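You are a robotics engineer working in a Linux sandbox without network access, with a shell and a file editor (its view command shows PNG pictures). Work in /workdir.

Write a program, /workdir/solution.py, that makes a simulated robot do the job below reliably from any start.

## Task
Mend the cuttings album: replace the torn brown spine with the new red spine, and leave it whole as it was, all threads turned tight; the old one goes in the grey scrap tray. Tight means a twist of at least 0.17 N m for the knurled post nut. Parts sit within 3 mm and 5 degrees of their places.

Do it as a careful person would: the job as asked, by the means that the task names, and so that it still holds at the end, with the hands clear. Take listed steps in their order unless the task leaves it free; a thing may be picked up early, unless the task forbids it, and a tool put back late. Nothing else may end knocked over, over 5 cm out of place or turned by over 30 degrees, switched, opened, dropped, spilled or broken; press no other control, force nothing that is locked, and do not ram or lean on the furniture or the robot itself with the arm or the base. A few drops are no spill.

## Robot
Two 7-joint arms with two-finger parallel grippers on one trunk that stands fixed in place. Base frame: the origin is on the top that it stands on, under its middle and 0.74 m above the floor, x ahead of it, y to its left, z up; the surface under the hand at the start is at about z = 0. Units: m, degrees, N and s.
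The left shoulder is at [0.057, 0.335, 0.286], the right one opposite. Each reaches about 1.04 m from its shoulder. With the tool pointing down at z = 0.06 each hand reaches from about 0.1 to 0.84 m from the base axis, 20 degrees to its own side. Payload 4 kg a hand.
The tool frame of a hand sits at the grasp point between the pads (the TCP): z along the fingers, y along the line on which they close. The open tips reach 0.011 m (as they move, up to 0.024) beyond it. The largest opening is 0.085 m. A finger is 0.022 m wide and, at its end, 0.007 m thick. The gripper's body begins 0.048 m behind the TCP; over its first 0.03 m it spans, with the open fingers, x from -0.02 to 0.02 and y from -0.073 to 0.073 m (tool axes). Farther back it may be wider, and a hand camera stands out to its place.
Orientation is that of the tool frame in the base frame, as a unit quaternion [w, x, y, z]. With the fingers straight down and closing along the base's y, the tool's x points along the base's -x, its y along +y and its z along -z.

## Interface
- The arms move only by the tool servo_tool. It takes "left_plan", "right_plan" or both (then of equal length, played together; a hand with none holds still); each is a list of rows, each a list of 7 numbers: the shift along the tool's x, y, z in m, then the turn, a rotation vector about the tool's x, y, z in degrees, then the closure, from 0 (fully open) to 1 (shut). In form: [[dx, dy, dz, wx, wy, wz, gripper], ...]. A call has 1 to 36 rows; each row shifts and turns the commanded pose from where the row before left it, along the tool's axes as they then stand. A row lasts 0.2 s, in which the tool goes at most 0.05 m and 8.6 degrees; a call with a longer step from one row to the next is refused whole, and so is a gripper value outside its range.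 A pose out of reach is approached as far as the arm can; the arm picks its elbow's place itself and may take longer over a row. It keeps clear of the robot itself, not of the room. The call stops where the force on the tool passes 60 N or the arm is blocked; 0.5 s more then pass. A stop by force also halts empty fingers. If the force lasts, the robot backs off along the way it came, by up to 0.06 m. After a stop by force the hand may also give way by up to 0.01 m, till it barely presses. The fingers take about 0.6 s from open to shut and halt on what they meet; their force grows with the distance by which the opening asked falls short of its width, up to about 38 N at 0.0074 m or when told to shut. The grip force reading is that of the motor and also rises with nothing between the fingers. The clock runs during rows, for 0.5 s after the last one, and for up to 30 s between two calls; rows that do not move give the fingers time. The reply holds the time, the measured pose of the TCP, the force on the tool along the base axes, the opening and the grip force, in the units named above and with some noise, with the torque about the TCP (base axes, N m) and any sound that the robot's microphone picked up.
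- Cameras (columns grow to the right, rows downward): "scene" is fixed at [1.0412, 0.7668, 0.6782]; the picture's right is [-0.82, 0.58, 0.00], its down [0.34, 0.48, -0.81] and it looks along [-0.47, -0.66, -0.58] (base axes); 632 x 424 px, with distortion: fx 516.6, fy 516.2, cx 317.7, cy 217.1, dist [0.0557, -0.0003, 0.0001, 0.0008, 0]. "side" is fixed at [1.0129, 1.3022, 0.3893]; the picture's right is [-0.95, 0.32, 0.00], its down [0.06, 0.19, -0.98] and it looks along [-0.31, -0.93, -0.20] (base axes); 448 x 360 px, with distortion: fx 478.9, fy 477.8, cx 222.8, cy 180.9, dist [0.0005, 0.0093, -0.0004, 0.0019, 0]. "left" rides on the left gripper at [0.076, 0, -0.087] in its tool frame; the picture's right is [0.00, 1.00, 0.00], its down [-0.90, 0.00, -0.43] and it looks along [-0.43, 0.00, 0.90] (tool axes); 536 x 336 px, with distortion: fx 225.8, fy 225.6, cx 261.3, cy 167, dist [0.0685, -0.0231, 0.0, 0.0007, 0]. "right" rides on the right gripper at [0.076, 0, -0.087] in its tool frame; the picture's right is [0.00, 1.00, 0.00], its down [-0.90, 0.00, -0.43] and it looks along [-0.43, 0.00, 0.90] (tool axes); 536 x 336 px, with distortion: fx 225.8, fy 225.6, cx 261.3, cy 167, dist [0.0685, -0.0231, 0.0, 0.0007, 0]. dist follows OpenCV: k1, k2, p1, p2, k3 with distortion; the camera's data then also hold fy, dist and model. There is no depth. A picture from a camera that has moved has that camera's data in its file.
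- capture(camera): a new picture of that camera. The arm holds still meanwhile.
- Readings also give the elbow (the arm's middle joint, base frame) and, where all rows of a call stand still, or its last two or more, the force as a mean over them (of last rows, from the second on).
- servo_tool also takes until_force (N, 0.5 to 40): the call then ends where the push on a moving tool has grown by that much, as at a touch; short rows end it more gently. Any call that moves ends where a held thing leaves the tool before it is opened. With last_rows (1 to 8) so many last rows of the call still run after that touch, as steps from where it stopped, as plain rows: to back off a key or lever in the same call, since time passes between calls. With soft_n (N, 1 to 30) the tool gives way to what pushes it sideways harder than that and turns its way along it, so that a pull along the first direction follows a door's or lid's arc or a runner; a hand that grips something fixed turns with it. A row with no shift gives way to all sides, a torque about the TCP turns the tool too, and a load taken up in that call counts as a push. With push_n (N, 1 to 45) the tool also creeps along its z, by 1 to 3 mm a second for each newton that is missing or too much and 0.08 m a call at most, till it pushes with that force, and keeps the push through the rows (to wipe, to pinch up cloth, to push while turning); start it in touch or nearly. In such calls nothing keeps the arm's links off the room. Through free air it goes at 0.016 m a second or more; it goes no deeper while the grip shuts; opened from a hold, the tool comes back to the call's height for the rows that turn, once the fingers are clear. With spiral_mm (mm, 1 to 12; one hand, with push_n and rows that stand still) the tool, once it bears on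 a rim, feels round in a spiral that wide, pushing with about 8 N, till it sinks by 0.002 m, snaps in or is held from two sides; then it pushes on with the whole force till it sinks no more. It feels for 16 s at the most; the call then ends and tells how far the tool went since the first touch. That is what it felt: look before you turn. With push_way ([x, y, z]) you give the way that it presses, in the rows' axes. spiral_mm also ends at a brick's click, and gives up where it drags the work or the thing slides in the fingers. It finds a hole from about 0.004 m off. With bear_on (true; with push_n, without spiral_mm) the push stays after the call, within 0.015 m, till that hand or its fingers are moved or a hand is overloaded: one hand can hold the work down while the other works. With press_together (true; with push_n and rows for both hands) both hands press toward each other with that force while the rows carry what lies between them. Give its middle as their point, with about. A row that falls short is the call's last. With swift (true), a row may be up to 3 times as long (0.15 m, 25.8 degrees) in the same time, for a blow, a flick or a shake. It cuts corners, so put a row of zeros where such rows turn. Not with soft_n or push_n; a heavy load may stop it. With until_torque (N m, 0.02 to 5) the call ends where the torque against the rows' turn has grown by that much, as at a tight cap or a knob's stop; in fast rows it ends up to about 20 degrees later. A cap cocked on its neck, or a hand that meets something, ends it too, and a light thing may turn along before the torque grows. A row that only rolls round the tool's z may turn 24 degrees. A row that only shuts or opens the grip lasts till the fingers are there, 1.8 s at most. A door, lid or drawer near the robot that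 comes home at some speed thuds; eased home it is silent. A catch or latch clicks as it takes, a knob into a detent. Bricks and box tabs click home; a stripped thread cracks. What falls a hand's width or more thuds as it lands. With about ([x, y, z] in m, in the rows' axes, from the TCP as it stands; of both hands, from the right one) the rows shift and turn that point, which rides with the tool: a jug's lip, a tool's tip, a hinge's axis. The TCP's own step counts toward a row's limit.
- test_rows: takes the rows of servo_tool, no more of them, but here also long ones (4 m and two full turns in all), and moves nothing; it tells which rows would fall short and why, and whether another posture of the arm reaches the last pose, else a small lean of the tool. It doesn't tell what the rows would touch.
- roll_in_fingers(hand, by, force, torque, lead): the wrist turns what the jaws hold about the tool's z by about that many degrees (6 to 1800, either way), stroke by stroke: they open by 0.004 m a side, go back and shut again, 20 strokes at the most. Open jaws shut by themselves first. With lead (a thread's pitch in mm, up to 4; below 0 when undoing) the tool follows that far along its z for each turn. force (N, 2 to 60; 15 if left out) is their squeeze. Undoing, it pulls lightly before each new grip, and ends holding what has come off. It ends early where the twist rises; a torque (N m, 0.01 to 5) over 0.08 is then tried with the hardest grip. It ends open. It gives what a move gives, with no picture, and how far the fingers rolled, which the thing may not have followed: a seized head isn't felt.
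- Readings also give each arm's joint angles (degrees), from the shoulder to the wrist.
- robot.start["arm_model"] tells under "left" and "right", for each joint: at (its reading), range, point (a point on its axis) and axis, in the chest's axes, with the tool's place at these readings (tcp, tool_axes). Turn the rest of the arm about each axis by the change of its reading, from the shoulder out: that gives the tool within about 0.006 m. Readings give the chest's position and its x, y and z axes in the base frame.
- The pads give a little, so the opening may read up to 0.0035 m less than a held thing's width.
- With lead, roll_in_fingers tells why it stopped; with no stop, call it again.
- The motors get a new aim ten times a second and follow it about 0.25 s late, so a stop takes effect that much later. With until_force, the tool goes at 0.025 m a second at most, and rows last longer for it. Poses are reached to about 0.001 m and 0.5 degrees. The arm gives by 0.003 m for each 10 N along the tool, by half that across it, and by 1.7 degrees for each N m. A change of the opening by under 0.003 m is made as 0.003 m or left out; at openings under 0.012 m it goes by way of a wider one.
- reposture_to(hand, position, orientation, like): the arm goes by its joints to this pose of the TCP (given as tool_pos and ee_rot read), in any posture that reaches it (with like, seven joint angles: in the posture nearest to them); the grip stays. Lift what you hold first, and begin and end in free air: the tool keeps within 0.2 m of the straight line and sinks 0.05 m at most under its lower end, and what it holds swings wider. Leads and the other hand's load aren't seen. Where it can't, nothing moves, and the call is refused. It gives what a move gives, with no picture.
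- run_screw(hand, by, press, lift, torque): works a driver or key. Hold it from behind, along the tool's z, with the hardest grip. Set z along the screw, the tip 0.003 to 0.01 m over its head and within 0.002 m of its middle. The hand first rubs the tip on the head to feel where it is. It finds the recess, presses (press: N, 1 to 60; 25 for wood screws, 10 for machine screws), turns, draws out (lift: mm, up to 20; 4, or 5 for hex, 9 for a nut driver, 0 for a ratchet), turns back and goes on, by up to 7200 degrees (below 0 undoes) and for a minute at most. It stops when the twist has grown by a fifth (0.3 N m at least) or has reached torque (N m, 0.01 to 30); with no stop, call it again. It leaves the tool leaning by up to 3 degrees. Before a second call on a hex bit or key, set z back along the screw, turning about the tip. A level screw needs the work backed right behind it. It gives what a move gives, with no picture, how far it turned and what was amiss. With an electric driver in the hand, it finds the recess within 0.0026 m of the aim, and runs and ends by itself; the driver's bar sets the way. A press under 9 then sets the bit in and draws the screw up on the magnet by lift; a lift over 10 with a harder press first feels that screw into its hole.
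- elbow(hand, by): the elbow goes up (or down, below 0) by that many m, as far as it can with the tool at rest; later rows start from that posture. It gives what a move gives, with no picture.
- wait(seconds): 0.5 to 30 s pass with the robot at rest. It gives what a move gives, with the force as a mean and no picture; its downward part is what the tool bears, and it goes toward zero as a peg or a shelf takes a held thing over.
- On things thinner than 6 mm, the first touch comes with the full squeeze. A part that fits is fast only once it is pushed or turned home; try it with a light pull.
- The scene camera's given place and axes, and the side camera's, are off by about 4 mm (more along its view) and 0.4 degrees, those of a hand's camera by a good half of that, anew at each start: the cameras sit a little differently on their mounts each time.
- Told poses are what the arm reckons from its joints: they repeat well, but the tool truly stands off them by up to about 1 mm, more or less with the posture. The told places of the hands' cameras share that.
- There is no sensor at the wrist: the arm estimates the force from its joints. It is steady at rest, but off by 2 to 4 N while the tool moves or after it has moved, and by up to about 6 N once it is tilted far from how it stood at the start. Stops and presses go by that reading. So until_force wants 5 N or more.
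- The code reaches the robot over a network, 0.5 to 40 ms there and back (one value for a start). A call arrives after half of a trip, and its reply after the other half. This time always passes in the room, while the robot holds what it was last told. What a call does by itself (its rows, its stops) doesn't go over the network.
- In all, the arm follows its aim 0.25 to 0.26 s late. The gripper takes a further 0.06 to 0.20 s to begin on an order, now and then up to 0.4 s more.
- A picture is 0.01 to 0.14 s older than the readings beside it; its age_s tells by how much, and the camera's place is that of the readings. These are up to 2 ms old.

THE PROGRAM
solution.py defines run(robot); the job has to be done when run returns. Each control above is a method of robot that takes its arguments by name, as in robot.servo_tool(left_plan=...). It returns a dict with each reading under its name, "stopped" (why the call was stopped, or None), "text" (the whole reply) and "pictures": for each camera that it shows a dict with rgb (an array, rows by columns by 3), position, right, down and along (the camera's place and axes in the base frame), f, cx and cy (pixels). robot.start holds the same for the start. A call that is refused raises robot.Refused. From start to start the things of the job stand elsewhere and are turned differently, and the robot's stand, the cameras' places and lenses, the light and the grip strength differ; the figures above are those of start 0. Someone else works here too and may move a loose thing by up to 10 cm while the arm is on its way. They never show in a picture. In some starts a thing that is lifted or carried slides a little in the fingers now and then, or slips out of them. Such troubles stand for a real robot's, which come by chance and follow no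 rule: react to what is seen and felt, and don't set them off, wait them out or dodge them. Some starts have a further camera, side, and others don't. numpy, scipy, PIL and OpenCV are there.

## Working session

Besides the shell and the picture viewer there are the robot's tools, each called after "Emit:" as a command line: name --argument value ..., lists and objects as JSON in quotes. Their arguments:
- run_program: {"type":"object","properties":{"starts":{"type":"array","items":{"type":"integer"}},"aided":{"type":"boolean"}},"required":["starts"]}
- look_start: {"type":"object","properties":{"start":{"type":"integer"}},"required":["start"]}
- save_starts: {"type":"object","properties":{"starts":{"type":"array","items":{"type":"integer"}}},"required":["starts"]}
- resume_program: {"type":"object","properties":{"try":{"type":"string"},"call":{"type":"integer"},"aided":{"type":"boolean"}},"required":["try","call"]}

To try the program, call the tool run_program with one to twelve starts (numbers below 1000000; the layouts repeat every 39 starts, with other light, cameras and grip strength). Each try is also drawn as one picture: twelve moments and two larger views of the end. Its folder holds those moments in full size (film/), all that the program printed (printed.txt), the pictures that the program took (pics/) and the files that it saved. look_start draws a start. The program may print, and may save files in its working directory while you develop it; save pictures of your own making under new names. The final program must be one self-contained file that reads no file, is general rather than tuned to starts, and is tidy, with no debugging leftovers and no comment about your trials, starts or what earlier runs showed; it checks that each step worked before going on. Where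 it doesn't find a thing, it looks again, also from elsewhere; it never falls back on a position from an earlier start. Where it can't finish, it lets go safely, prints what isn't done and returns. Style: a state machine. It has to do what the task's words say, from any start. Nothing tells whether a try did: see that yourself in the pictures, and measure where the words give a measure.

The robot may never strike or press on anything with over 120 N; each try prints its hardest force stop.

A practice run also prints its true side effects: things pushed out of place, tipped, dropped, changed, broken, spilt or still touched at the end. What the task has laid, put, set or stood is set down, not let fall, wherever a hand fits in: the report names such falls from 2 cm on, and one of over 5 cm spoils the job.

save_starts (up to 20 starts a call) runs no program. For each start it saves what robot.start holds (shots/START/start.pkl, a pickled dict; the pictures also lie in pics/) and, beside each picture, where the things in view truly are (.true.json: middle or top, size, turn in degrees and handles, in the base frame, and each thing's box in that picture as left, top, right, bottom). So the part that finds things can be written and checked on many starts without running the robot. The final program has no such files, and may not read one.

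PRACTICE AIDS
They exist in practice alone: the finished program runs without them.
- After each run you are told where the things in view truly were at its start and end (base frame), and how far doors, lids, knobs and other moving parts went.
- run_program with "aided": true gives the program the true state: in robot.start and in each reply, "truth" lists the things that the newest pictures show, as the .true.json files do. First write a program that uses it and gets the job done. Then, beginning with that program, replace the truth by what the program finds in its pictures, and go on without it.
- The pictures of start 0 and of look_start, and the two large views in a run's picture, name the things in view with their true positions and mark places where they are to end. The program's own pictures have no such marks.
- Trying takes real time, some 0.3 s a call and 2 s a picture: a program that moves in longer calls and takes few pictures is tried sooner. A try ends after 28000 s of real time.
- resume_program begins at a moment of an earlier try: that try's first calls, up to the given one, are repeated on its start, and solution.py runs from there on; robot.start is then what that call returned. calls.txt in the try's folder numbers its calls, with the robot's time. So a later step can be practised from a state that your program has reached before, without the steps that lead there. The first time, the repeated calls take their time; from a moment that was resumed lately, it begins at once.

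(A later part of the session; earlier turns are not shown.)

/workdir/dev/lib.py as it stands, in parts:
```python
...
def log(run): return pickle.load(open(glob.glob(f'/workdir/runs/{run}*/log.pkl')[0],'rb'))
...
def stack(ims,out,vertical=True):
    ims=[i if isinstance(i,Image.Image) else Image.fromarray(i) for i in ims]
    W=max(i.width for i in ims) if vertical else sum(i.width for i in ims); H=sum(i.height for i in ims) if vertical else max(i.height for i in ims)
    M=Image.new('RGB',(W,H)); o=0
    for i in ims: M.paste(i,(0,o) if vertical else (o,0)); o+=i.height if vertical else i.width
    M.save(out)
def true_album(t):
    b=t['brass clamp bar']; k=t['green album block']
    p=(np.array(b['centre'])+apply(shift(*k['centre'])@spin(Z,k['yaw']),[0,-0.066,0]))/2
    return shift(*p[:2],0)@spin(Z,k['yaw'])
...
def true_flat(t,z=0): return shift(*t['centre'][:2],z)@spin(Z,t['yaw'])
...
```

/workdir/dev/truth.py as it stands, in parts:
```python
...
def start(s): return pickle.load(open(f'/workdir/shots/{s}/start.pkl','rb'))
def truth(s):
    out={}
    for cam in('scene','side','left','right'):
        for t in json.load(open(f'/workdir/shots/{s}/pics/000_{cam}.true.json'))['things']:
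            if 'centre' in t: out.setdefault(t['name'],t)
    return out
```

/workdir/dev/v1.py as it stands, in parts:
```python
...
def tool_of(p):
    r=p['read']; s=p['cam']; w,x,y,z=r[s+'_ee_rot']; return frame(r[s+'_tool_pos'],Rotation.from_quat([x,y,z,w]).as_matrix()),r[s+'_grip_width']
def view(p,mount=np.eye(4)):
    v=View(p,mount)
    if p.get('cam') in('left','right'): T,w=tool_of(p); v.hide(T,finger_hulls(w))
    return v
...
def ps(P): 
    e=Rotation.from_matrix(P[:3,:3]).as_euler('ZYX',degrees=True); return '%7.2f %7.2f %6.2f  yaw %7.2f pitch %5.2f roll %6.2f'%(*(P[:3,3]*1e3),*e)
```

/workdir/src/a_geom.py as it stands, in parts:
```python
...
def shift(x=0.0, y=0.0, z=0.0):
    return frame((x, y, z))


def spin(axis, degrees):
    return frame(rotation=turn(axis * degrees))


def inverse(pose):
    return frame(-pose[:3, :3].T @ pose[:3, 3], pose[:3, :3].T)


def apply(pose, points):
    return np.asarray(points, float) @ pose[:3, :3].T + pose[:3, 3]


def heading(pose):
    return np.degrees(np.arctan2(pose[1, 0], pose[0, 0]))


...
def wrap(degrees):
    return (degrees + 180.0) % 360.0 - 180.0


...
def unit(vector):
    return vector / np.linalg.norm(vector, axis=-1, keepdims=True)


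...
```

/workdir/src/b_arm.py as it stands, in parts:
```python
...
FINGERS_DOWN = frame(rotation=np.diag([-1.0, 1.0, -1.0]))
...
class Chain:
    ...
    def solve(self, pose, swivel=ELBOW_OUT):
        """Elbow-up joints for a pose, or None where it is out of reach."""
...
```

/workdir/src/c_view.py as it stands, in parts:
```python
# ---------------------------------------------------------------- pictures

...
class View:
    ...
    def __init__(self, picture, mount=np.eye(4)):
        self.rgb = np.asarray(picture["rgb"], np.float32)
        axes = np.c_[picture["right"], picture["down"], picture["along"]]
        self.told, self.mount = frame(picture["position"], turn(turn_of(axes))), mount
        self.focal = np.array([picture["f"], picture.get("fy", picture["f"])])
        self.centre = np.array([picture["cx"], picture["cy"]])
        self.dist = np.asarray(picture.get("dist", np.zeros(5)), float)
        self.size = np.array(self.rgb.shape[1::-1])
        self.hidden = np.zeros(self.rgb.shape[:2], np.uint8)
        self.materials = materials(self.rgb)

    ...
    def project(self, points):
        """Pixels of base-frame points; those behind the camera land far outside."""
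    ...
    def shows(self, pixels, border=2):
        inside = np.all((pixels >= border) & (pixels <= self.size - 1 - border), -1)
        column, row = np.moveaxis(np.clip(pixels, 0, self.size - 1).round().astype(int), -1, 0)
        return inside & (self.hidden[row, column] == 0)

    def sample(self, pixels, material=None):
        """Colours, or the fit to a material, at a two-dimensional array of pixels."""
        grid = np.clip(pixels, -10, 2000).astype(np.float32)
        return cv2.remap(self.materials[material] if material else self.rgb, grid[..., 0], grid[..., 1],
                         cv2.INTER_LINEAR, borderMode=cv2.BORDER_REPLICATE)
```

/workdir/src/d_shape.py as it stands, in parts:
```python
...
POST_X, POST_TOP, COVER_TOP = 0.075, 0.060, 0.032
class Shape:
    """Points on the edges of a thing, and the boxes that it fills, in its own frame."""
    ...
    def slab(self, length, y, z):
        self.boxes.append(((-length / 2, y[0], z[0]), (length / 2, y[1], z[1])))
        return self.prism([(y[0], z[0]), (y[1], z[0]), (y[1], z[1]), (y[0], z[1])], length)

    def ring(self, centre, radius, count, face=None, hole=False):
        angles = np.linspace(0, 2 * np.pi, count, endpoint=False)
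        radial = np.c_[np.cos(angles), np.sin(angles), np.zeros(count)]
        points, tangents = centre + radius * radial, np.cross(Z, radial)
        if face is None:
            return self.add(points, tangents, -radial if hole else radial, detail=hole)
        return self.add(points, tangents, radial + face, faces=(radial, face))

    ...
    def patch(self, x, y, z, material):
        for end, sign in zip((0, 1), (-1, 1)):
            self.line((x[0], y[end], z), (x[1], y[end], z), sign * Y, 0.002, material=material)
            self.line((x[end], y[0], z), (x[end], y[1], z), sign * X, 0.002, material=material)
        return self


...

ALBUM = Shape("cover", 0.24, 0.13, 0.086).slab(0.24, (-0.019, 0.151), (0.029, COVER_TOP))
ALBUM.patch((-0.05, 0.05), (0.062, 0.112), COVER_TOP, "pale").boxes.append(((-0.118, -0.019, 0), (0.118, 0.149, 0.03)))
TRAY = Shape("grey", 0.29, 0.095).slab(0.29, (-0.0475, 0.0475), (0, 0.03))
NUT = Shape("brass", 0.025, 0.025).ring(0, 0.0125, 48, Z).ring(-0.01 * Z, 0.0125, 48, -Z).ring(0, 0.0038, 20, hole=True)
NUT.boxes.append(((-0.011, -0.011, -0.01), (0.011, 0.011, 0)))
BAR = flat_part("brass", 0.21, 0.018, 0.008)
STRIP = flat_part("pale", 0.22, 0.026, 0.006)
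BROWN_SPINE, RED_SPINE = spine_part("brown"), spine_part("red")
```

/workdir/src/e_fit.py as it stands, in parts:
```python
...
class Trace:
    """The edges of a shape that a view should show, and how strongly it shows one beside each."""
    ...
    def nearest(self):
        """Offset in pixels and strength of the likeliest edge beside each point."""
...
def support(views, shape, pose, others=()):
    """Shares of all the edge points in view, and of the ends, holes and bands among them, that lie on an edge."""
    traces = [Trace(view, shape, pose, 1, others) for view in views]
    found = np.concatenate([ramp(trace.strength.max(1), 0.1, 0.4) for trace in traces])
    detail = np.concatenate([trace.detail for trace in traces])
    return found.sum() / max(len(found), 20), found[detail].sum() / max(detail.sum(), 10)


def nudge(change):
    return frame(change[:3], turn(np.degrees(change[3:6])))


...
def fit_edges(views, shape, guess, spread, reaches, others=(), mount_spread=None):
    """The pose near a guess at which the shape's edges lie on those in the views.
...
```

Emit:
run_program --starts '[5,9,16,19,29,35,36,33]' --aided true

```text
start 5: the program ran to its end; ended at 107 s after 63 calls; force stops 0; side effects: none; picture: runs/010_start5/film.png
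truly, at the start (base frame, m): green album block middle [0.468, 0.178, 0.03], turned 74.0 degrees; new red spine middle [0.539, 0.518, 0.024], turned 92.0 degrees; packing strip middle [0.532, 0.16, 0.043], turned 74.0 degrees; brass clamp bar middle [0.532, 0.16, 0.05], turned 74.0 degrees; knurled post nut middle [0.511, 0.088, 0.059], turned 74.0 degrees; knurled post nut middle [0.553, 0.232, 0.059], turned 74.0 degrees; torn brown spine middle [0.533, 0.159, 0.023], turned 74.0 degrees; grey scrap tray top [0.535, -0.128, 0.004], turned 97.0 degrees; grey scrap tray middle [0.535, -0.128, 0.015], turned 97.0 degrees; spine rest middle [0.505, 0.5, 0.018], turned 76.0 degrees; album leaflet middle [0.218, 0.045, 0.133], turned 90.0 degrees; small yellow t-shirt middle [0.302, -0.353, 0.043], its own corners (two of the hem, then the upper outer ends) [[0.365, -0.365, 0.007], [0.286, -0.377, 0.007], [0.278, -0.285, 0.026], [0.357, -0.41, 0.006]], the middle of its top edge [0.211, -0.299, 0.006], 15% lying open; small linen hamper middle [0.305, -0.352, 0.045], turned 90.0 degrees; red patch lead middle [0.394, 0.65, 0.003]
truly, at the end (base frame, m): green album block middle [0.468, 0.178, 0.03], turned 74.0 degrees; new red spine middle [0.539, 0.518, 0.024], turned 92.0 degrees; packing strip middle [0.532, 0.16, 0.043], turned 74.0 degrees; brass clamp bar middle [0.532, 0.16, 0.05], turned 74.0 degrees; knurled post nut middle [0.511, 0.088, 0.059], turned 74.0 degrees; knurled post nut middle [0.553, 0.232, 0.059], turned 74.0 degrees; torn brown spine middle [0.533, 0.159, 0.023], turned 74.0 degrees; grey scrap tray top [0.535, -0.128, 0.004], turned 97.0 degrees; grey scrap tray middle [0.535, -0.128, 0.015], turned 97.0 degrees; spine rest middle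 [0.505, 0.5, 0.018], turned 76.0 degrees; small yellow t-shirt middle [0.302, -0.353, 0.043], its own corners (two of the hem, then the upper outer ends) [[0.365, -0.365, 0.007], [0.286, -0.377, 0.007], [0.278, -0.285, 0.026], [0.357, -0.41, 0.006]], the middle of its top edge [0.211, -0.299, 0.006], 15% lying open; album leaflet middle [0.218, 0.045, 0.133], turned 90.0 degrees; small linen hamper middle [0.305, -0.352, 0.045], turned 90.0 degrees; red patch lead middle [0.394, 0.65, 0.003]; red patch plug middle [0.281, 0.633, 0.007], turned 90.0 degrees; red patch plug middle [0.281, 0.667, 0.007], turned 90.0 degrees
truly, parts that move: catalogue drawer p slides from 0 (shut) to 264 (open) mm: 0 at the start, 0 to 0 on the way, 0 at the end

start 9: the program ran to its end; ended at 78 s after 57 calls; force stops 0; side effects: none; picture: runs/010_start9/film.png
truly, at the start (base frame, m): green album block middle [0.496, 0.115, 0.03], turned 55.0 degrees; new red spine middle [0.571, 0.484, 0.004], turned -60.0 degrees; packing strip middle [0.55, 0.077, 0.043], turned 55.0 degrees; brass clamp bar middle [0.55, 0.077, 0.05], turned 55.0 degrees; knurled post nut middle [0.507, 0.015, 0.059], turned 55.0 degrees; knurled post nut middle [0.593, 0.138, 0.059], turned 55.0 degrees; torn brown spine middle [0.552, 0.076, 0.023], turned 55.0 degrees; grey scrap tray top [0.508, -0.233, 0.004], turned 91.0 degrees; grey scrap tray middle [0.508, -0.233, 0.015], turned 91.0 degrees; album leaflet middle [0.198, -0.006, 0.133], turned 97.0 degrees; spine rest middle [0.525, 0.398, 0.018], turned 120.0 degrees; small yellow t-shirt middle [0.302, -0.403, 0.043], its own corners (two of the hem, then the upper outer ends) [[0.365, -0.415, 0.007], [0.286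, -0.427, 0.007], [0.279, -0.335, 0.026], [0.357, -0.46, 0.006]], the middle of its top edge [0.211, -0.349, 0.006], 15% lying open; small linen hamper middle [0.305, -0.402, 0.045], turned 90.0 degrees
truly, at the end (base frame, m): green album block middle [0.496, 0.115, 0.03], turned 55.0 degrees; new red spine middle [0.571, 0.484, 0.004], turned -60.0 degrees; packing strip middle [0.55, 0.077, 0.043], turned 55.0 degrees; brass clamp bar middle [0.55, 0.077, 0.05], turned 55.0 degrees; knurled post nut middle [0.507, 0.015, 0.059], turned 55.0 degrees; knurled post nut middle [0.593, 0.138, 0.059], turned 55.0 degrees; torn brown spine middle [0.552, 0.076, 0.023], turned 55.0 degrees; grey scrap tray top [0.508, -0.233, 0.004], turned 91.0 degrees; grey scrap tray middle [0.508, -0.233, 0.015], turned 91.0 degrees; small yellow t-shirt middle [0.302, -0.403, 0.043], its own corners (two of the hem, then the upper outer ends) [[0.365, -0.415, 0.007], [0.286, -0.427, 0.007], [0.279, -0.335, 0.026], [0.357, -0.46, 0.006]], the middle of its top edge [0.211, -0.349, 0.006], 15% lying open; small linen hamper middle [0.305, -0.402, 0.045], turned 90.0 degrees; spine rest middle [0.525, 0.398, 0.018], turned 120.0 degrees; red patch lead middle [0.394, 0.6, 0.003]; red patch plug middle [0.281, 0.583, 0.007], turned 90.0 degrees; album leaflet middle [0.198, -0.006, 0.133], turned 97.0 degrees; red patch plug middle [0.281, 0.617, 0.007], turned 90.0 degrees

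start 16: the program ran to its end; ended at 84 s after 61 calls; force stops 0; side effects: none; picture: runs/010_start16/film.png
truly, at the start (base frame, m): green album block middle [0.552, 0.1, 0.03], turned 82.0 degrees; new red spine middle [0.576, 0.419, 0.004], turned 81.0 degrees; packing strip middle [0.617, 0.091, 0.043], turned 82.0 degrees; brass clamp bar middle [0.617, 0.091, 0.05], turned 82.0 degrees; knurled post nut middle [0.607, 0.016, 0.059], turned 82.0 degrees; knurled post nut middle [0.627, 0.165, 0.059], turned 82.0 degrees; torn brown spine middle [0.619, 0.09, 0.023], turned 82.0 degrees; grey scrap tray top [0.545, -0.234, 0.004], turned 83.0 degrees; grey scrap tray middle [0.545, -0.234, 0.015], turned 83.0 degrees; album leaflet middle [0.227, 0.013, 0.133], turned 89.0 degrees; small yellow t-shirt middle [0.302, -0.403, 0.043], its own corners (two of the hem, then the upper outer ends) [[0.364, -0.415, 0.007], [0.285, -0.428, 0.007], [0.278, -0.335, 0.026], [0.357, -0.46, 0.006]], the middle of its top edge [0.211, -0.349, 0.006], 15% lying open; small linen hamper middle [0.305, -0.402, 0.045], turned 90.0 degrees; spine rest middle [0.487, 0.426, 0.018], turned 90.0 degrees
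truly, at the end (base frame, m): green album block middle [0.552, 0.1, 0.03], turned 82.0 degrees; new red spine middle [0.576, 0.419, 0.004], turned 81.0 degrees; packing strip middle [0.617, 0.091, 0.043], turned 82.0 degrees; brass clamp bar middle [0.617, 0.091, 0.05], turned 82.0 degrees; knurled post nut middle [0.607, 0.016, 0.059], turned 82.0 degrees; knurled post nut middle [0.627, 0.165, 0.059], turned 82.0 degrees; torn brown spine middle [0.619, 0.09, 0.023], turned 82.0 degrees; grey scrap tray top [0.545, -0.234, 0.004], turned 83.0 degrees; grey scrap tray middle [0.545, -0.234, 0.015], turned 83.0 degrees; spine rest middle [0.487, 0.426, 0.018], turned 90.0 degrees; small yellow t-shirt middle [0.302, -0.403, 0.043], its own corners (two of the hem, then the upper outer ends) [[0.364, -0.415, 0.007], [0.285, -0.428, 0.007], [0.278, -0.335, 0.026], [0.357, -0.46, 0.006]], the middle of its top edge [0.211, -0.349, 0.006], 15% lying open; small linen hamper middle [0.305, -0.402, 0.045], turned 90.0 degrees; red patch lead middle [0.394, 0.599, 0.003]; red patch plug middle [0.281, 0.583, 0.007], turned 90.0 degrees; red patch plug middle [0.281, 0.617, 0.007], turned 90.0 degrees; recorder deck middle [0.465, -0.265, -0.222], turned 90.0 degrees

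start 19: the program ran to its end; ended at 93 s after 63 calls; force stops 0; side effects: none; picture: runs/010_start19/film.png
truly, at the start (base frame, m): green album block middle [0.427, 0.178, 0.03], turned 79.0 degrees; new red spine middle [0.42, 0.493, 0.026], turned 91.0 degrees; packing strip middle [0.491, 0.165, 0.043], turned 79.0 degrees; brass clamp bar middle [0.491, 0.165, 0.05], turned 79.0 degrees; knurled post nut middle [0.478, 0.092, 0.059], turned 79.0 degrees; knurled post nut middle [0.505, 0.239, 0.059], turned 79.0 degrees; torn brown spine middle [0.493, 0.165, 0.023], turned 79.0 degrees; grey scrap tray top [0.507, -0.151, 0.004], turned 85.0 degrees; spine rest middle [0.418, 0.493, 0.018], turned 91.0 degrees; album leaflet middle [0.187, 0.032, 0.133], turned 85.0 degrees; grey scrap tray middle [0.507, -0.151, 0.015], turned 85.0 degrees; small yellow t-shirt middle [0.252, -0.353, 0.043], its own corners (two of the hem, then the upper outer ends) [[0.314, -0.365, 0.007], [0.235, -0.378, 0.007], [0.228, -0.285, 0.026], [0.307, -0.41, 0.006]], the middle of its top edge [0.161, -0.299, 0.006], 15% lying open; small linen hamper middle [0.255, -0.352, 0.045], turned 90.0 degrees
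truly, at the end (base frame, m): green album block middle [0.427, 0.178, 0.03], turned 79.0 degrees; new red spine middle [0.42, 0.493, 0.026], turned 91.0 degrees; packing strip middle [0.491, 0.165, 0.043], turned 79.0 degrees; brass clamp bar middle [0.491, 0.165, 0.05], turned 79.0 degrees; knurled post nut middle [0.478, 0.092, 0.059], turned 79.0 degrees; knurled post nut middle [0.505, 0.239, 0.059], turned 79.0 degrees; torn brown spine middle [0.493, 0.165, 0.023], turned 79.0 degrees; grey scrap tray top [0.507, -0.151, 0.004], turned 85.0 degrees; grey scrap tray middle [0.507, -0.151, 0.015], turned 85.0 degrees; spine rest middle [0.418, 0.493, 0.018], turned 91.0 degrees; small yellow t-shirt middle [0.252, -0.353, 0.043], its own corners (two of the hem, then the upper outer ends) [[0.314, -0.365, 0.007], [0.235, -0.378, 0.007], [0.228, -0.285, 0.026], [0.307, -0.41, 0.006]], the middle of its top edge [0.161, -0.299, 0.006], 15% lying open; small linen hamper middle [0.255, -0.352, 0.045], turned 90.0 degrees; album leaflet middle [0.187, 0.032, 0.133], turned 85.0 degrees; red patch lead middle [0.344, 0.649, 0.003]; red patch plug middle [0.231, 0.633, 0.007], turned 90.0 degrees; white patch lead middle [0.344, 0.71, 0.003]
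truly, parts that move: catalogue drawer p slides from 0 (shut) to 264 (open) mm: 0 at the start, 0 to 0 on the way, 0 at the end

start 29: the program ran to its end; ended at 83 s after 65 calls; force stops 0; side effects: none; picture: runs/010_start29/film.png
truly, at the start (base frame, m): green album block middle [0.459, 0.019, 0.03], turned 65.0 degrees; new red spine middle [0.535, 0.311, 0.004], turned 74.0 degrees; packing strip middle [0.519, -0.009, 0.043], turned 65.0 degrees; brass clamp bar middle [0.519, -0.009, 0.05], turned 65.0 degrees; knurled post nut middle [0.487, -0.077, 0.059], turned 65.0 degrees; knurled post nut middle [0.55, 0.059, 0.059], turned 65.0 degrees; torn brown spine middle [0.52, -0.01, 0.023], turned 65.0 degrees; grey scrap tray top [0.441, -0.344, 0.004], turned 91.0 degrees; grey scrap tray middle [0.441, -0.344, 0.015], turned 91.0 degrees; album leaflet middle [0.192, 0.049, 0.133], turned 91.0 degrees; spine rest middle [0.414, 0.318, 0.018], turned 98.0 degrees; small yellow t-shirt middle [0.252, -0.503, 0.043], its own corners (two of the hem, then the upper outer ends) [[0.315, -0.515, 0.007], [0.236, -0.528, 0.007], [0.229, -0.435, 0.026], [0.307, -0.56, 0.006]], the middle of its top edge [0.161, -0.449, 0.006], 15% lying open; small linen hamper middle [0.255, -0.502, 0.045], turned 90.0 degrees
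truly, at the end (base frame, m): green album block middle [0.459, 0.019, 0.03], turned 65.0 degrees; new red spine middle [0.535, 0.311, 0.004], turned 74.0 degrees; packing strip middle [0.519, -0.009, 0.043], turned 65.0 degrees; brass clamp bar middle [0.519, -0.009, 0.05], turned 65.0 degrees; knurled post nut middle [0.487, -0.077, 0.059], turned 65.0 degrees; knurled post nut middle [0.55, 0.059, 0.059], turned 65.0 degrees; torn brown spine middle [0.52, -0.01, 0.023], turned 65.0 degrees; grey scrap tray top [0.441, -0.344, 0.004], turned 91.0 degrees; grey scrap tray middle [0.441, -0.344, 0.015], turned 91.0 degrees; small yellow t-shirt middle [0.252, -0.503, 0.043], its own corners (two of the hem, then the upper outer ends) [[0.315, -0.515, 0.007], [0.236, -0.528, 0.007], [0.229, -0.435, 0.026], [0.307, -0.56, 0.006]], the middle of its top edge [0.161, -0.449, 0.006], 15% lying open; small linen hamper middle [0.255, -0.502, 0.045], turned 90.0 degrees; spine rest middle [0.414, 0.318, 0.018], turned 98.0 degrees; red patch lead middle [0.344, 0.5, 0.003]; white patch lead middle [0.344, 0.56, 0.003]; red patch plug middle [0.231, 0.483, 0.007], turned 90.0 degrees; red patch plug middle [0.231, 0.517, 0.007], turned 90.0 degrees

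start 35: the program ran to its end; ended at 84 s after 62 calls; force stops 0; side effects: none; picture: runs/010_start35/film.png
truly, at the start (base frame, m): green album block middle [0.436, 0.006, 0.03], turned 88.0 degrees; new red spine middle [0.529, 0.378, 0.026], turned -96.0 degrees; packing strip middle [0.501, 0.004, 0.043], turned 88.0 degrees; brass clamp bar middle [0.501, 0.004, 0.05], turned 88.0 degrees; knurled post nut middle [0.499, -0.071, 0.059], turned 88.0 degrees; knurled post nut middle [0.504, 0.079, 0.059], turned 88.0 degrees; torn brown spine middle [0.503, 0.004, 0.023], turned 88.0 degrees; grey scrap tray top [0.493, -0.328, 0.004], turned 93.0 degrees; album leaflet middle [0.186, 0.049, 0.133], turned 95.0 degrees; grey scrap tray middle [0.493, -0.328, 0.015], turned 93.0 degrees; small yellow t-shirt middle [0.302, -0.503, 0.043], its own corners (two of the hem, then the upper outer ends) [[0.365, -0.515, 0.007], [0.286, -0.527, 0.007], [0.279, -0.435, 0.026], [0.357, -0.56, 0.006]], the middle of its top edge [0.211, -0.449, 0.006], 15% lying open; small linen hamper middle [0.305, -0.502, 0.045], turned 90.0 degrees
truly, at the end (base frame, m): green album block middle [0.436, 0.006, 0.03], turned 88.0 degrees; new red spine middle [0.529, 0.378, 0.026], turned -96.0 degrees; packing strip middle [0.501, 0.004, 0.043], turned 88.0 degrees; brass clamp bar middle [0.501, 0.004, 0.05], turned 88.0 degrees; knurled post nut middle [0.499, -0.071, 0.059], turned 88.0 degrees; knurled post nut middle [0.504, 0.079, 0.059], turned 88.0 degrees; torn brown spine middle [0.503, 0.004, 0.023], turned 88.0 degrees; grey scrap tray top [0.493, -0.328, 0.004], turned 93.0 degrees; grey scrap tray middle [0.493, -0.328, 0.015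], turned 93.0 degrees; small yellow t-shirt middle [0.302, -0.503, 0.043], its own corners (two of the hem, then the upper outer ends) [[0.365, -0.515, 0.007], [0.286, -0.527, 0.007], [0.279, -0.435, 0.026], [0.357, -0.56, 0.006]], the middle of its top edge [0.211, -0.449, 0.006], 15% lying open; small linen hamper middle [0.305, -0.502, 0.045], turned 90.0 degrees; red patch lead middle [0.394, 0.5, 0.003]; spine rest middle [0.542, 0.338, 0.018], turned 91.0 degrees; red patch plug middle [0.281, 0.483, 0.007], turned 90.0 degrees; white patch lead middle [0.394, 0.56, 0.003]; red patch plug middle [0.281, 0.517, 0.007], turned 90.0 degrees

start 36: the program ran to its end; ended at 78 s after 62 calls; force stops 0; side effects: none; picture: runs/010_start36/film.png
truly, at the start (base frame, m): green album block middle [0.547, -0.004, 0.03], turned 82.0 degrees; new red spine middle [0.433, 0.348, 0.022], turned -99.0 degrees; packing strip middle [0.612, -0.013, 0.043], turned 82.0 degrees; brass clamp bar middle [0.612, -0.013, 0.05], turned 82.0 degrees; knurled post nut middle [0.601, -0.087, 0.059], turned 82.0 degrees; knurled post nut middle [0.623, 0.061, 0.059], turned 82.0 degrees; torn brown spine middle [0.614, -0.013, 0.023], turned 82.0 degrees; grey scrap tray top [0.501, -0.325, 0.004], turned 93.0 degrees; grey scrap tray middle [0.501, -0.325, 0.015], turned 93.0 degrees; album leaflet middle [0.182, -0.026, 0.133], turned 87.0 degrees; spine rest middle [0.46, 0.347, 0.018], turned 79.0 degrees
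truly, at the end (base frame, m): green album block middle [0.547, -0.004, 0.03], turned 82.0 degrees; new red spine middle [0.433, 0.348, 0.022], turned -99.0 degrees; packing strip middle [0.612, -0.013, 0.043], turned 82.0 degrees; brass clamp bar middle [0.612, -0.013, 0.05], turned 82.0 degrees; knurled post nut middle [0.601, -0.087, 0.059], turned 82.0 degrees; knurled post nut middle [0.623, 0.061, 0.059], turned 82.0 degrees; torn brown spine middle [0.614, -0.013, 0.023], turned 82.0 degrees; grey scrap tray top [0.501, -0.325, 0.004], turned 93.0 degrees; grey scrap tray middle [0.501, -0.325, 0.015], turned 93.0 degrees; spine rest middle [0.46, 0.347, 0.018], turned 79.0 degrees; red patch lead middle [0.344, 0.5, 0.003]; small yellow t-shirt middle [0.252, -0.503, 0.043], its own corners (two of the hem, then the upper outer ends) [[0.315, -0.515, 0.007], [0.236, -0.528, 0.007], [0.229, -0.435, 0.026], [0.307, -0.56, 0.006]], the middle of its top edge [0.161, -0.449, 0.006], 15% lying open; small linen hamper middle [0.255, -0.502, 0.045], turned 90.0 degrees; white patch lead middle [0.344, 0.56, 0.003]; red patch plug middle [0.231, 0.483, 0.007], turned 90.0 degrees; red patch plug middle [0.231, 0.517, 0.007], turned 90.0 degrees

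start 33: the program ran to its end; ended at 78 s after 65 calls; force stops 0; side effects: none; picture: runs/010_start33/film.png
truly, at the start (base frame, m): green album block middle [0.503, 0.017, 0.03], turned 66.0 degrees; new red spine middle [0.534, 0.411, 0.007], turned -90.0 degrees; packing strip middle [0.563, -0.01, 0.043], turned 66.0 degrees; brass clamp bar middle [0.563, -0.01, 0.05], turned 66.0 degrees; knurled post nut middle [0.533, -0.079, 0.059], turned 66.0 degrees; knurled post nut middle [0.594, 0.058, 0.059], turned 66.0 degrees; torn brown spine middle [0.565, -0.011, 0.023], turned 66.0 degrees; grey scrap tray top [0.511, -0.323, 0.004], turned 82.0 degrees; grey scrap tray middle [0.511, -0.323, 0.015], turned 82.0 degrees; small yellow t-shirt middle [0.302, -0.503, 0.043], its own corners (two of the hem, then the upper outer ends) [[0.365, -0.515, 0.007], [0.286, -0.527, 0.007], [0.279, -0.435, 0.026], [0.357, -0.56, 0.006]], the middle of its top edge [0.211, -0.449, 0.006], 15% lying open; small linen hamper middle [0.305, -0.502, 0.045], turned 90.0 degrees; spine rest middle [0.479, 0.326, 0.018], turned 85.0 degrees; album leaflet middle [0.184, -0.04, 0.133], turned 94.0 degrees
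truly, at the end (base frame, m): green album block middle [0.503, 0.017, 0.03], turned 66.0 degrees; new red spine middle [0.534, 0.411, 0.007], turned -90.0 degrees; packing strip middle [0.563, -0.01, 0.043], turned 66.0 degrees; brass clamp bar middle [0.563, -0.01, 0.05], turned 66.0 degrees; knurled post nut middle [0.533, -0.079, 0.059], turned 66.0 degrees; knurled post nut middle [0.594, 0.058, 0.059], turned 66.0 degrees; torn brown spine middle [0.565, -0.011, 0.023], turned 66.0 degrees; grey scrap tray top [0.511, -0.323, 0.004], turned 82.0 degrees; grey scrap tray middle [0.511, -0.323, 0.015], turned 82.0 degrees; small yellow t-shirt middle [0.302, -0.503, 0.043], its own corners (two of the hem, then the upper outer ends) [[0.365, -0.515, 0.007], [0.286, -0.527, 0.007], [0.279, -0.435, 0.026], [0.357, -0.56, 0.006]], the middle of its top edge [0.211, -0.449, 0.006], 15% lying open; small linen hamper middle [0.305, -0.502, 0.045], turned 90.0 degrees; spine rest middle [0.479, 0.326, 0.018], turned 85.0 degrees; red patch lead middle [0.394, 0.5, 0.003]; red patch plug middle [0.281, 0.483, 0.007], turned 90.0 degrees; white patch lead middle [0.394, 0.56, 0.003]; red patch plug middle [0.281, 0.517, 0.007], turned 90.0 degrees
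```

```bash
cd /workdir && cat > dev/bundle.py <<'EOF'
exec(open('/workdir/dev/v1.py').read())
def oth(A): return [(BROWN_SPINE,A@shift(z=.04)),(STRIP,A@shift(z=.046)),(BAR,A@shift(z=.054)),(NUT,A@shift(.075,0,.064)),(NUT,A@shift(-.075,0,.064))]
sets=[]
for s in (5,9,16,19,29,35,36,33):
    L=log(f'010_start{s}/../010_start{s}'); A0=true_album(truth(s))
    for cam in('left','right'):
        V=[view(p) for p in L if p['cam']==cam and p['tag']=='cal']
        if len(V)<5: continue
        A=fit_edges(V,ALBUM,A0,[.01,.01,0,0,0,3],[12,8,4,3,2,2],oth(A0),[.003,.003,.004,.4,.4,.4])
        sets.append((s,cam,V,A,A0))
G=['cov x','cov y','cov z','lab x','lab y0','lab y1','lab z','bar y','bar w','bar x','bar z','nut r','nut y','nut z','nut sep','hole r','df','dcx','dcy']
rows=[];ms=[];ws=[];ids=[]
n=len(sets); NP=9*n+len(G)
for k,(s,cam,V,A,A0) in enumerate(sets):
    O=oth(A)
    for vi,v in enumerate(V):
        for name,shape,pose,ot in (('alb',ALBUM,A,O),('bar',BAR,O[2][1],O[3:]),('nut',NUT,O[3][1],[]),('nut',NUT,O[4][1],[])):
            t=Trace(v,shape,pose,3,ot)
            if not len(t.points): continue
            m,w=t.nearest(); loc=apply(inverse(A),t.points); g=t.gradient@A[:3,:3]; R=np.zeros((len(m),NP))
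            R[:,9*k:9*k+2]=g[:,:2]; R[:,9*k+2]=np.cross(loc,g)[:,2]
            push=-t.gradient@v.pose[:3,:3]; R[:,9*k+3:9*k+6]=push; R[:,9*k+6:9*k+9]=np.cross(apply(inverse(v.pose),t.points),push)
            def put(nm,mask,val): R[mask,9*n+G.index(nm)]=val[mask]
            x,y,z=loc.T; sx=np.sign(x); al=np.ones(len(m),bool)
            if name=='alb':
                lab=(np.abs(x)<.06)&(y>.05)&(y<.12); cov=~lab
                put('cov x',cov&(np.abs(x)>.1199),g[:,0]*sx); put('cov y',cov&(y>.1505),g[:,1]); put('cov z',cov,g[:,2]); w=w*(z>.031)
                xe=np.abs(np.abs(x)-np.abs(x[lab]).max(initial=0))<1e-5
                put('lab x',lab&xe,g[:,0]*sx); put('lab y0',lab&~xe&(y<.08),g[:,1]); put('lab y1',lab&~xe&(y>.08),g[:,1]); put('lab z',lab,g[:,2])
            elif name=='bar':
                w=w*(np.hypot(np.abs(x)-.075,y)>.005); e=np.abs(x)>.1049
                put('bar y',al,g[:,1]); put('bar w',~e,g[:,1]*np.sign(y)); put('bar x',e,g[:,0]*sx); put('bar z',al,g[:,2])
            else:
                rad=unit(np.c_[x-.075*sx,y,0*y]); r=np.hypot(x-.075*sx,y)
                put('nut r',r>.01,(g*rad).sum(1)); put('hole r',r<.01,(g*rad).sum(1)); put('nut z',al,g[:,2]); put('nut sep',al,g[:,0]*sx)
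            put('df',al,(t.normals*(t.pixels-v.centre)).sum(1)); put('dcx',al,t.normals[:,0]*1e3); put('dcy',al,t.normals[:,1]*1e3)
            rows.append(R); ms.append(m); ws.append(w); ids+= [(k,vi,name)]*len(m)
R=np.vstack(rows); m=np.concatenate(ms); w=np.concatenate(ws)
pri=np.r_[np.tile([.01,.01,.1,.004,.004,.004,.01,.01,.01],n),[.003]*len(G)]; pri[9*n+G.index('cov z')]=1e-6; pri[-3:]=1e-7
x=np.zeros(NP)
for sc in(2,1.5,1,.7,.5,.5,.5):
    ww=w/(1+((m-R@x)/sc)**2)**2; x=np.linalg.solve((R.T*ww)@R+np.diag(1/pri**2),(R.T*ww)@m)
print({g:round(v*1e3,2) for g,v in zip(G,x[9*n:].tolist())}); res=m-R@x; print('mad px',np.median(np.abs(res[w>.3])))
for k,(s,cam,V,A,A0) in enumerate(sets):
    q=x[9*k:9*k+9]; A=A@nudge(np.r_[q[:2],0,0,0,q[2]]); M=V[0].mount@nudge(q[3:]); print(s,cam[0],len(V),ps(inverse(A0)@A)[:36],'|',ps(M))
EOF
python3 dev/bundle.py
```

```text
{'cov x': -0.16, 'cov y': -0.23, 'cov z': -0.0, 'lab x': 0.26, 'lab y0': -1.26, 'lab y1': -0.8, 'lab z': 0.92, 'bar y': 0.07, 'bar w': -0.09, 'bar x': -0.4, 'bar z': 0.78, 'nut r': -0.57, 'nut y': 0.0, 'nut z': 0.04, 'nut sep': 0.04, 'hole r': -0.48, 'df': -0.0, 'dcx': -0.0, 'dcy': -0.0}
mad px 0.25330070094370516
5 l 13   -1.56    0.95   0.00  yaw   -0.17  |    0.15    1.42  -1.10  yaw   -0.03 pitch  0.10 roll   0.01
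5 r 12    0.88    0.32   0.00  yaw   -0.11  |   -0.75    2.16  -0.25  yaw   -0.17 pitch  0.39 roll  -0.13
9 l 11   -0.21   -2.01   0.00  yaw    0.09  |   -1.26    1.20  -1.93  yaw   -0.01 pitch -0.06 roll   0.02
9 r 11   -0.40   -0.37   0.00  yaw    0.23  |    0.74    2.27   0.01  yaw   -0.22 pitch  0.15 roll   0.15
16 l 13   -0.73    1.05   0.00  yaw    0.31  |    0.81    2.54  -0.69  yaw   -0.20 pitch -0.12 roll  -0.15
16 r 11   -0.11   -0.09   0.00  yaw    0.61  |   -0.66   -0.40   0.11  yaw   -0.28 pitch  0.19 roll   0.09
19 l 13    1.13    0.90   0.00  yaw    0.52  |    0.37   -1.06  -8.30  yaw   -0.34 pitch -0.15 roll  -0.18
19 r 12    0.72   -0.19   0.00  yaw    0.36  |    0.07    3.17   3.68  yaw   -0.13 pitch -0.10 roll   0.14
29 l 13   -0.31   -1.86   0.00  yaw    0.17  |    1.80    0.08  -1.22  yaw   -0.01 pitch  0.01 roll   0.00
29 r 13   -0.71    0.17   0.00  yaw    0.13  |   -0.05    1.14  -0.70  yaw    0.17 pitch -0.02 roll   0.13
35 l 13    1.41   -1.16   0.00  yaw    0.32  |    0.94   -0.74  -2.04  yaw    0.15 pitch -0.20 roll  -0.28
35 r 12    0.16   -0.90   0.00  yaw    0.26  |   -0.12    1.21   0.38  yaw    0.17 pitch -0.00 roll  -0.01
36 l 13    1.14    0.29   0.00  yaw   -0.37  |    2.76    0.45   0.08  yaw    0.26 pitch -0.09 roll   0.02
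36 r 12   -0.29   -0.50   0.00  yaw   -0.22  |    1.10    0.37   1.42  yaw   -0.28 pitch -0.19 roll   0.14
33 l 13   -0.19   -1.87   0.00  yaw   -0.39  |    1.42   -0.45  -3.35  yaw    0.43 pitch  0.01 roll  -0.20
33 r 13   -0.90   -0.30   0.00  yaw   -0.05  |    0.55   -1.82  -0.63  yaw   -0.24 pitch  0.06 roll   0.12
```

```bash
cd /workdir && python3 - <<'EOF'
s=open('src/d_shape.py').read()
s=s.replace('.slab(0.24, (-0.019, 0.151), (0.029, COVER_TOP))','.slab(0.2397, (-0.019, 0.1508), (0.029, 0.0312))')
s=s.replace('ALBUM.patch((-0.05, 0.05), (0.062, 0.112), COVER_TOP, "pale")','ALBUM.patch((-0.0503, 0.0503), (0.0607, 0.1112), COVER_TOP, "pale")')
s=s.replace('NUT = Shape("brass", 0.025, 0.025).ring(0, 0.0125, 48, Z).ring(-0.01 * Z, 0.0125, 48, -Z).ring(0, 0.0038, 20, hole=True)\nNUT.boxes','NUT = Shape("brass", 0.025, 0.025).ring(-0.0008 * Z, 0.0121, 48, Z).ring(-0.0092 * Z, 0.0121, 48, -Z)\nNUT.ring(0, 0.0034, 20, hole=True).boxes')
open('src/d_shape.py','w').write(s)
s=open('dev/bundle.py').read().replace("pri[9*n+G.index('cov z')]=1e-6","pri[9*n+G.index('lab z')]=1e-6").replace("np.abs(x)>.1199","np.abs(x)>.1198").replace("pri[-3:]=1e-7","pri[-3:]=1e-2")
open('dev/bundle.py','w').write(s)
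EOF
python3 dev/bundle.py | head -3; cat > dev/cal2.py <<'EOF'
exec(open('/workdir/dev/v1.py').read())
def oth(A): return [(BROWN_SPINE,A@shift(z=.04)),(STRIP,A@shift(z=.046)),(BAR,A@shift(z=.054)),(NUT,A@shift(.075,0,.064)),(NUT,A@shift(-.075,0,.064))]
for s in (5,9,16,19,29,35,36,33):
    L=log(f'010_start{s}/../010_start{s}'); A0=true_album(truth(s))
    for cam in('left','right'):
        P=[p for p in L if p['cam']==cam and p['tag']=='cal']; V=[view(p) for p in P]
        A=fit_edges(V,ALBUM,A0,[.01,.01,0,0,0,3],[12,8,4,3,2,2],oth(A0),[.003,.003,.004,.3,.3,.3]); M=V[0].mount
        E=np.array([(inverse(A)@fit_edges([v],ALBUM,A,[.003,.003,0,0,0,1],[3,2,2],oth(A))) for v in V])
        out=[]
        hs=np.array([wrap(heading(inverse(A)@tool_of(p)[0]@FINGERS_DOWN)) for p in P])
        for idx in ([0,4,len(P)//2+1,len(P)-3],[0,4,len(P)//2+1],[3,4,len(P)-3]):
            W=[view(P[i]) for i in idx]; fit_edges(W,ALBUM,A0,[.01,.01,0,0,0,3],[12,8,4,3,2,2],oth(A0),[.003,.003,.004,.3,.3,.3])
            T=tool_of(P[0])[0]; pt=apply(inverse(V[0].told)@T,[0,0,0.05]); e=apply(W[0].mount@inverse(M),pt)-pt
            out.append(np.round((inverse(T)@V[0].told)[:3,:3]@e*1e3,2))
        print(s,cam[0],'per view sd',np.round(E[:,:2,3].std(0)*1e3,2),'max',np.round(np.abs(E[:,:2,3]).max(0)*1e3,2),'yaw sd %.2f'%np.std([heading(e) for e in E]),*out)
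EOF
python3 dev/cal2.py
```

```text
{'cov x': 0.08, 'cov y': 0.05, 'cov z': -0.17, 'lab x': -0.01, 'lab y0': 0.04, 'lab y1': 0.04, 'lab z': 0.0, 'bar y': 0.04, 'bar w': -0.08, 'bar x': -0.37, 'bar z': -0.12, 'nut r': 0.03, 'nut y': 0.0, 'nut z': -0.75, 'nut sep': 0.02, 'hole r': -0.05, 'df': -1.47, 'dcx': -0.42, 'dcy': -0.32}
mad px 0.2478450127723263
5 l 13   -1.57    0.98   0.00  yaw   -0.19  |   -0.03    0.99  -0.06  yaw   -0.01 pitch  0.06 roll   0.07
5 l per view sd [0.16 0.2 ] max [0.35 0.4 ] yaw sd 0.03 [0.09 0.08 0.07] [-0.   -0.03  0.12] [0.05 0.08 0.3 ]
5 r per view sd [0.35 0.16] max [0.78 0.3 ] yaw sd 0.07 [ 0.01 -0.13 -0.48] [ 0.01 -0.17 -0.56] [-0.03  0.09  0.18]
9 l per view sd [0.21 0.12] max [0.49 0.3 ] yaw sd 0.06 [0.06 0.09 0.17] [ 0.1  -0.08  0.24] [-0.05  0.1   0.06]
9 r per view sd [0.2 0.2] max [0.47 0.5 ] yaw sd 0.07 [ 0.11 -0.03  0.  ] [ 0.12 -0.03  0.01] [ 0.16 -0.2  -0.13]
16 l per view sd [0.16 0.12] max [0.32 0.31] yaw sd 0.04 [ 0.17  0.01 -0.09] [ 0.16 -0.04 -0.05] [ 0.24 -0.04 -0.01]
16 r per view sd [0.21 0.19] max [0.42 0.35] yaw sd 0.06 [ 0.02  0.2  -0.02] [-0.03  0.14 -0.03] [-0.08  0.05  0.11]
19 l per view sd [0.1  0.16] max [0.19 0.33] yaw sd 0.03 [-0.11 -0.09  0.01] [-0.23 -0.27  0.12] [-0.26 -0.09  0.47]
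19 r per view sd [0.13 0.13] max [0.27 0.26] yaw sd 0.04 [-0.06  0.12 -0.13] [ 0.03  0.18 -0.21] [-0.23  0.13  0.03]
29 l per view sd [0.12 0.15] max [0.26 0.26] yaw sd 0.04 [ 0.01 -0.22  0.09] [-0.06 -0.28  0.13] [-0.05 -0.28  0.27]
29 r per view sd [0.21 0.12] max [0.53 0.27] yaw sd 0.04 [-0.04  0.17  0.16] [-0.    0.15  0.15] [-0.01  0.32  0.15]
35 l per view sd [0.3  0.21] max [0.61 0.42] yaw sd 0.10 [-0.35 -0.25 -0.03] [-0.44 -0.35  0.13] [-0.59 -0.41  0.62]
35 r per view sd [0.21 0.23] max [0.46 0.46] yaw sd 0.06 [-0.21 -0.38 -0.12] [ 0.09 -0.13 -0.22] [-0.54  0.07  0.01]
36 l per view sd [0.22 0.14] max [0.44 0.38] yaw sd 0.05 [ 0.2   0.22 -0.05] [ 0.25  0.24 -0.02] [0.1  0.13 0.06]
36 r per view sd [0.22 0.2 ] max [0.51 0.47] yaw sd 0.06 [-0.03 -0.15 -0.1 ] [ 0.03 -0.13 -0.18] [-0.07 -0.17 -0.05]
33 l per view sd [0.31 0.39] max [0.79 1.07] yaw sd 0.06 [0.05 0.09 0.1 ] [ 0.21  0.2  -0.  ] [-0.01  0.04  0.07]
33 r per view sd [0.29 0.2 ] max [0.64 0.47] yaw sd 0.07 [-0.04 -0.38 -0.18] [-0.14 -0.46 -0.21] [ 0.04 -0.36 -0.23]
```

```bash
cd /workdir && sed -i 's/self.centre = np.array(\[picture\["cx"\], picture\["cy"\]\])/self.centre = np.array([picture["cx"], picture["cy"]]) - 0.5/' src/c_view.py && sed -i 's/ring(-0.0008 \* Z, 0.0121, 48, Z)/ring(-0.0013 * Z, 0.0121, 48, Z)/' src/d_shape.py && cat >> src/e_fit.py <<'EOF'
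def measure(views, shape, guess, spread, slide=0.0, others=(), reach=12):
    """Fit a shape near a guess, trying places up to slide along its length; returns the pose and its score."""
    pose = fit_edges(views, shape, guess, spread, [reach, reach * 2 // 3, 4], others)
    if slide:
        places = [pose @ shift(x) for x in sorted(np.arange(-slide, slide + 1e-6, 0.001), key=abs)]
        pose = max(places, key=lambda place: support(views, shape, place, others)[1])
    pose = fit_edges(views, shape, pose, spread, [4, 3, 2, 2], others)
    return pose, float(np.mean(support(views, shape, pose, others)))


def patches(views, shape, material, height, middle, radius, count):
    """Level poses, best first, at which the shape's footprint stands out in its colour."""
    cell = max(shape.width / 14, radius / 150, 0.001)
    cell = min(cell, 0.005)
    half = int((radius + shape.length / 2) / cell) + 8
    steps = np.arange(-half, half + 1) * cell
    ground = np.stack([*np.meshgrid(middle[0] + steps, middle[1] + steps), np.full((len(steps),) * 2, height)], -1)
    evidence = np.zeros((len(steps), len(steps), 2), np.float32)
    for view in views:
        pixels = view.project(ground)
        evidence += view.shows(pixels)[..., None] * np.dstack([view.sample(pixels, material), np.ones(pixels.shape[:2])])
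    evidence /= np.maximum(evidence[..., 1:], 1)
    inner = (np.array([shape.length, shape.width]) / cell).astype(int) | 1
    outer = inner + 2 * max(3, int(min(0.4 * shape.width, 0.03) / cell))
    beyond = np.hypot(*np.meshgrid(steps, steps)) > radius
    found = []
    for yaw in np.arange(0, 180, 3.0) if shape.length > shape.width else [0.0]:
        turned = cv2.warpAffine(evidence, cv2.getRotationMatrix2D((half, half), yaw, 1), evidence.shape[:2])
        within, whole = (cv2.boxFilter(turned, -1, tuple(size.tolist()), normalize=False) for size in (inner, outer))
        around = whole - within
        score = (within[..., 0] / np.maximum(within[..., 1], 0.8 * inner.prod())
                 - 0.7 * around[..., 0] / np.maximum(around[..., 1], 0.3 * (outer.prod() - inner.prod())))
        score[beyond] = -1
        for _ in range(count):
            row, column = np.unravel_index(score.argmax(), score.shape)
            found.append((score[row, column], shift(*middle[:2], height) @ spin(Z, yaw) @ shift(steps[column], steps[row])))
            cv2.rectangle(score, (column, row) - inner // 2, (column, row) + inner // 2, -1, -1)
    best = []
    for score, pose in sorted(found, key=lambda entry: -entry[0]):
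        if score > 0.15 and len(best) < count and all(
                np.any(np.abs(apply(inverse(other), pose[:3, 3])[:2]) > np.array([shape.length, shape.width]) * 0.6)
                for other in best):
            best.append(pose)
    return best


EOF
cat > dev/co.py <<'EOF'
exec(open('/workdir/dev/v1.py').read())
import time
for s in range(39):
    st=start(s); t=truth(s); V=[]
    for c in('scene','left','right'):
        p=dict(st['pictures'][c]); p['cam']=c; p['read']=st; V.append(view(p))
    out=[]; t0=time.time()
    for name,shape,mat,z,off in(('green album block',ALBUM,'green',.032,.02),('new red spine',RED_SPINE,'red',.025,0),('grey scrap tray',TRAY,'grey',.02,0)):
        c=patches(V,shape,mat,z,(0.3,0),0.85,3)
        if name not in t: out.append('?'); continue
        T=true_flat(t[name])@shift(0,off); e=[inverse(T)@k for k in c]
        i=[k for k,x in enumerate(e) if np.hypot(*x[:2,3])<.06]
        out.append('#%d %4.0f %4.0f %4.0f'%(i[0],*e[i[0]][:2,3]*1e3,(heading(e[i[0]])+90)%180-90) if i else 'MISS '+str([np.round(k[:2,3],2).tolist() for k in c]))
    print(s,' | '.join(out),'%.1f'%(time.time()-t0))
EOF
python3 dev/co.py
```

```text
0 #0    2    0    0 | #0   -6   -7    0 | #0   -6   -5    0 0.5
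1 #0   11    3   -1 | #0    8   -3    0 | #0    2    3    0 0.5
2 #0   -5    3    1 | #0    7   -4   -1 | #0    2    7   -1 0.6
3 #0    1    2    0 | #0    5    2   -1 | #0    2   -2   -1 0.6
4 #0   -0   -0    0 | #0   -3   12    0 | #0   -4   -2    3 0.6
5 #0   -1    1    1 | #0    0   -4    1 | #0   -3    0   -1 0.6
6 #0   -4   -1   -1 | #0   -7   -6   -1 | #0   -3    1    3 0.5
7 #0    0   -0    3 | #0   11   -1    0 | #0   -3   -6    1 0.5
8 #0    2    1    1 | #0    3   -3    0 | #0    1    2    1 0.6
9 #0   -3    1   -1 | #0    9   -2    0 | #0    3    3   -1 0.6
10 #0    2    1    1 | #0   -3   -6   -3 | #0    1    1    1 0.5
11 #0   -3    2   -1 | #0    7   -1    0 | #0   -5    0   -1 0.5
12 #0   -2    2   -1 | #0    0   -4    2 | #0   -3    2    1 0.5
13 #0    2   -0    0 | #0    5  -13    3 | #0    4   -2    2 0.5
14 #0    8    5   -1 | #0   -1   -1    1 | #0    9   -1    1 0.5
15 #0    2    1    0 | #0    8   -0    1 | #0   -2    1    0 0.5
16 #0    2    3   -1 | #0   -7   12    0 | #0   -3    3    1 0.5
17 #0    2   -2    0 | #0    2   10    0 | #0   -1    1    0 0.5
18 #0    2   -2    0 | #0   -0   -9  -14 | #0    9   -5    0 0.5
19 #0   -0    7   -1 | #0    7   -5   -1 | #0   -5    9    2 0.5
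20 #0    3    1    0 | #0   12    1   -3 | #0   -2   -1    0 0.5
21 #0    4   -3   -1 | #0   -6   -7   -3 | #0   10    4   -1 0.5
22 #0    2    2    1 | #0   -2   -1    1 | #1    1    2   -1 0.5
23 #0   -1    5    1 | #0    1   12    1 | #0   -3    8   -2 0.5
24 #0   -1   -1    1 | #0   -9   -1    1 | #0   -9   -4   -1 0.6
25 #0  -10   -2    1 | #0    2   -1   -1 | #0   -3   -2    0 0.6
26 #0    0   -3   -1 | #0   28   -7    0 | #0   -7   -3    0 0.6
27 #0    0    3   -1 | #0    1   -7    1 | #0   -6    2    1 0.5
28 #0    4   -1   -1 | #0   12   -1    0 | #0   10   -3   -2 0.6
29 #0   -2   -3    1 | #0   -3    3   -2 | #0   -1    1   -1 0.6
30 #0   -0    1    0 | #0   -3   -1    3 | #0   -6    1    0 0.6
31 #0   -1    4    0 | #0    2    2    0 | #0   -3    2    1 0.6
32 #0   -4    3   -1 | #0    0   -7   -1 | #0   -6    1   -1 0.6
33 #0    2   -1    0 | #0    1   11    0 | #0   -4   -1   -1 0.5
34 #0    3   -0   -1 | #0   -2   12    1 | #0    9   -3   -1 0.5
35 #0    3    1    2 | #0   -0   -8    0 | #0    8   -4    0 0.5
36 #0    1   -0   -1 | #0   -5   -7    0 | #0    0   -1    0 0.5
37 #0   -0    2   -1 | #0   10   -7    2 | #0    6    5    1 0.5
38 #0    2    0    0 | #0    5   -5   -2 | #0    2   -2   -1 0.5
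```

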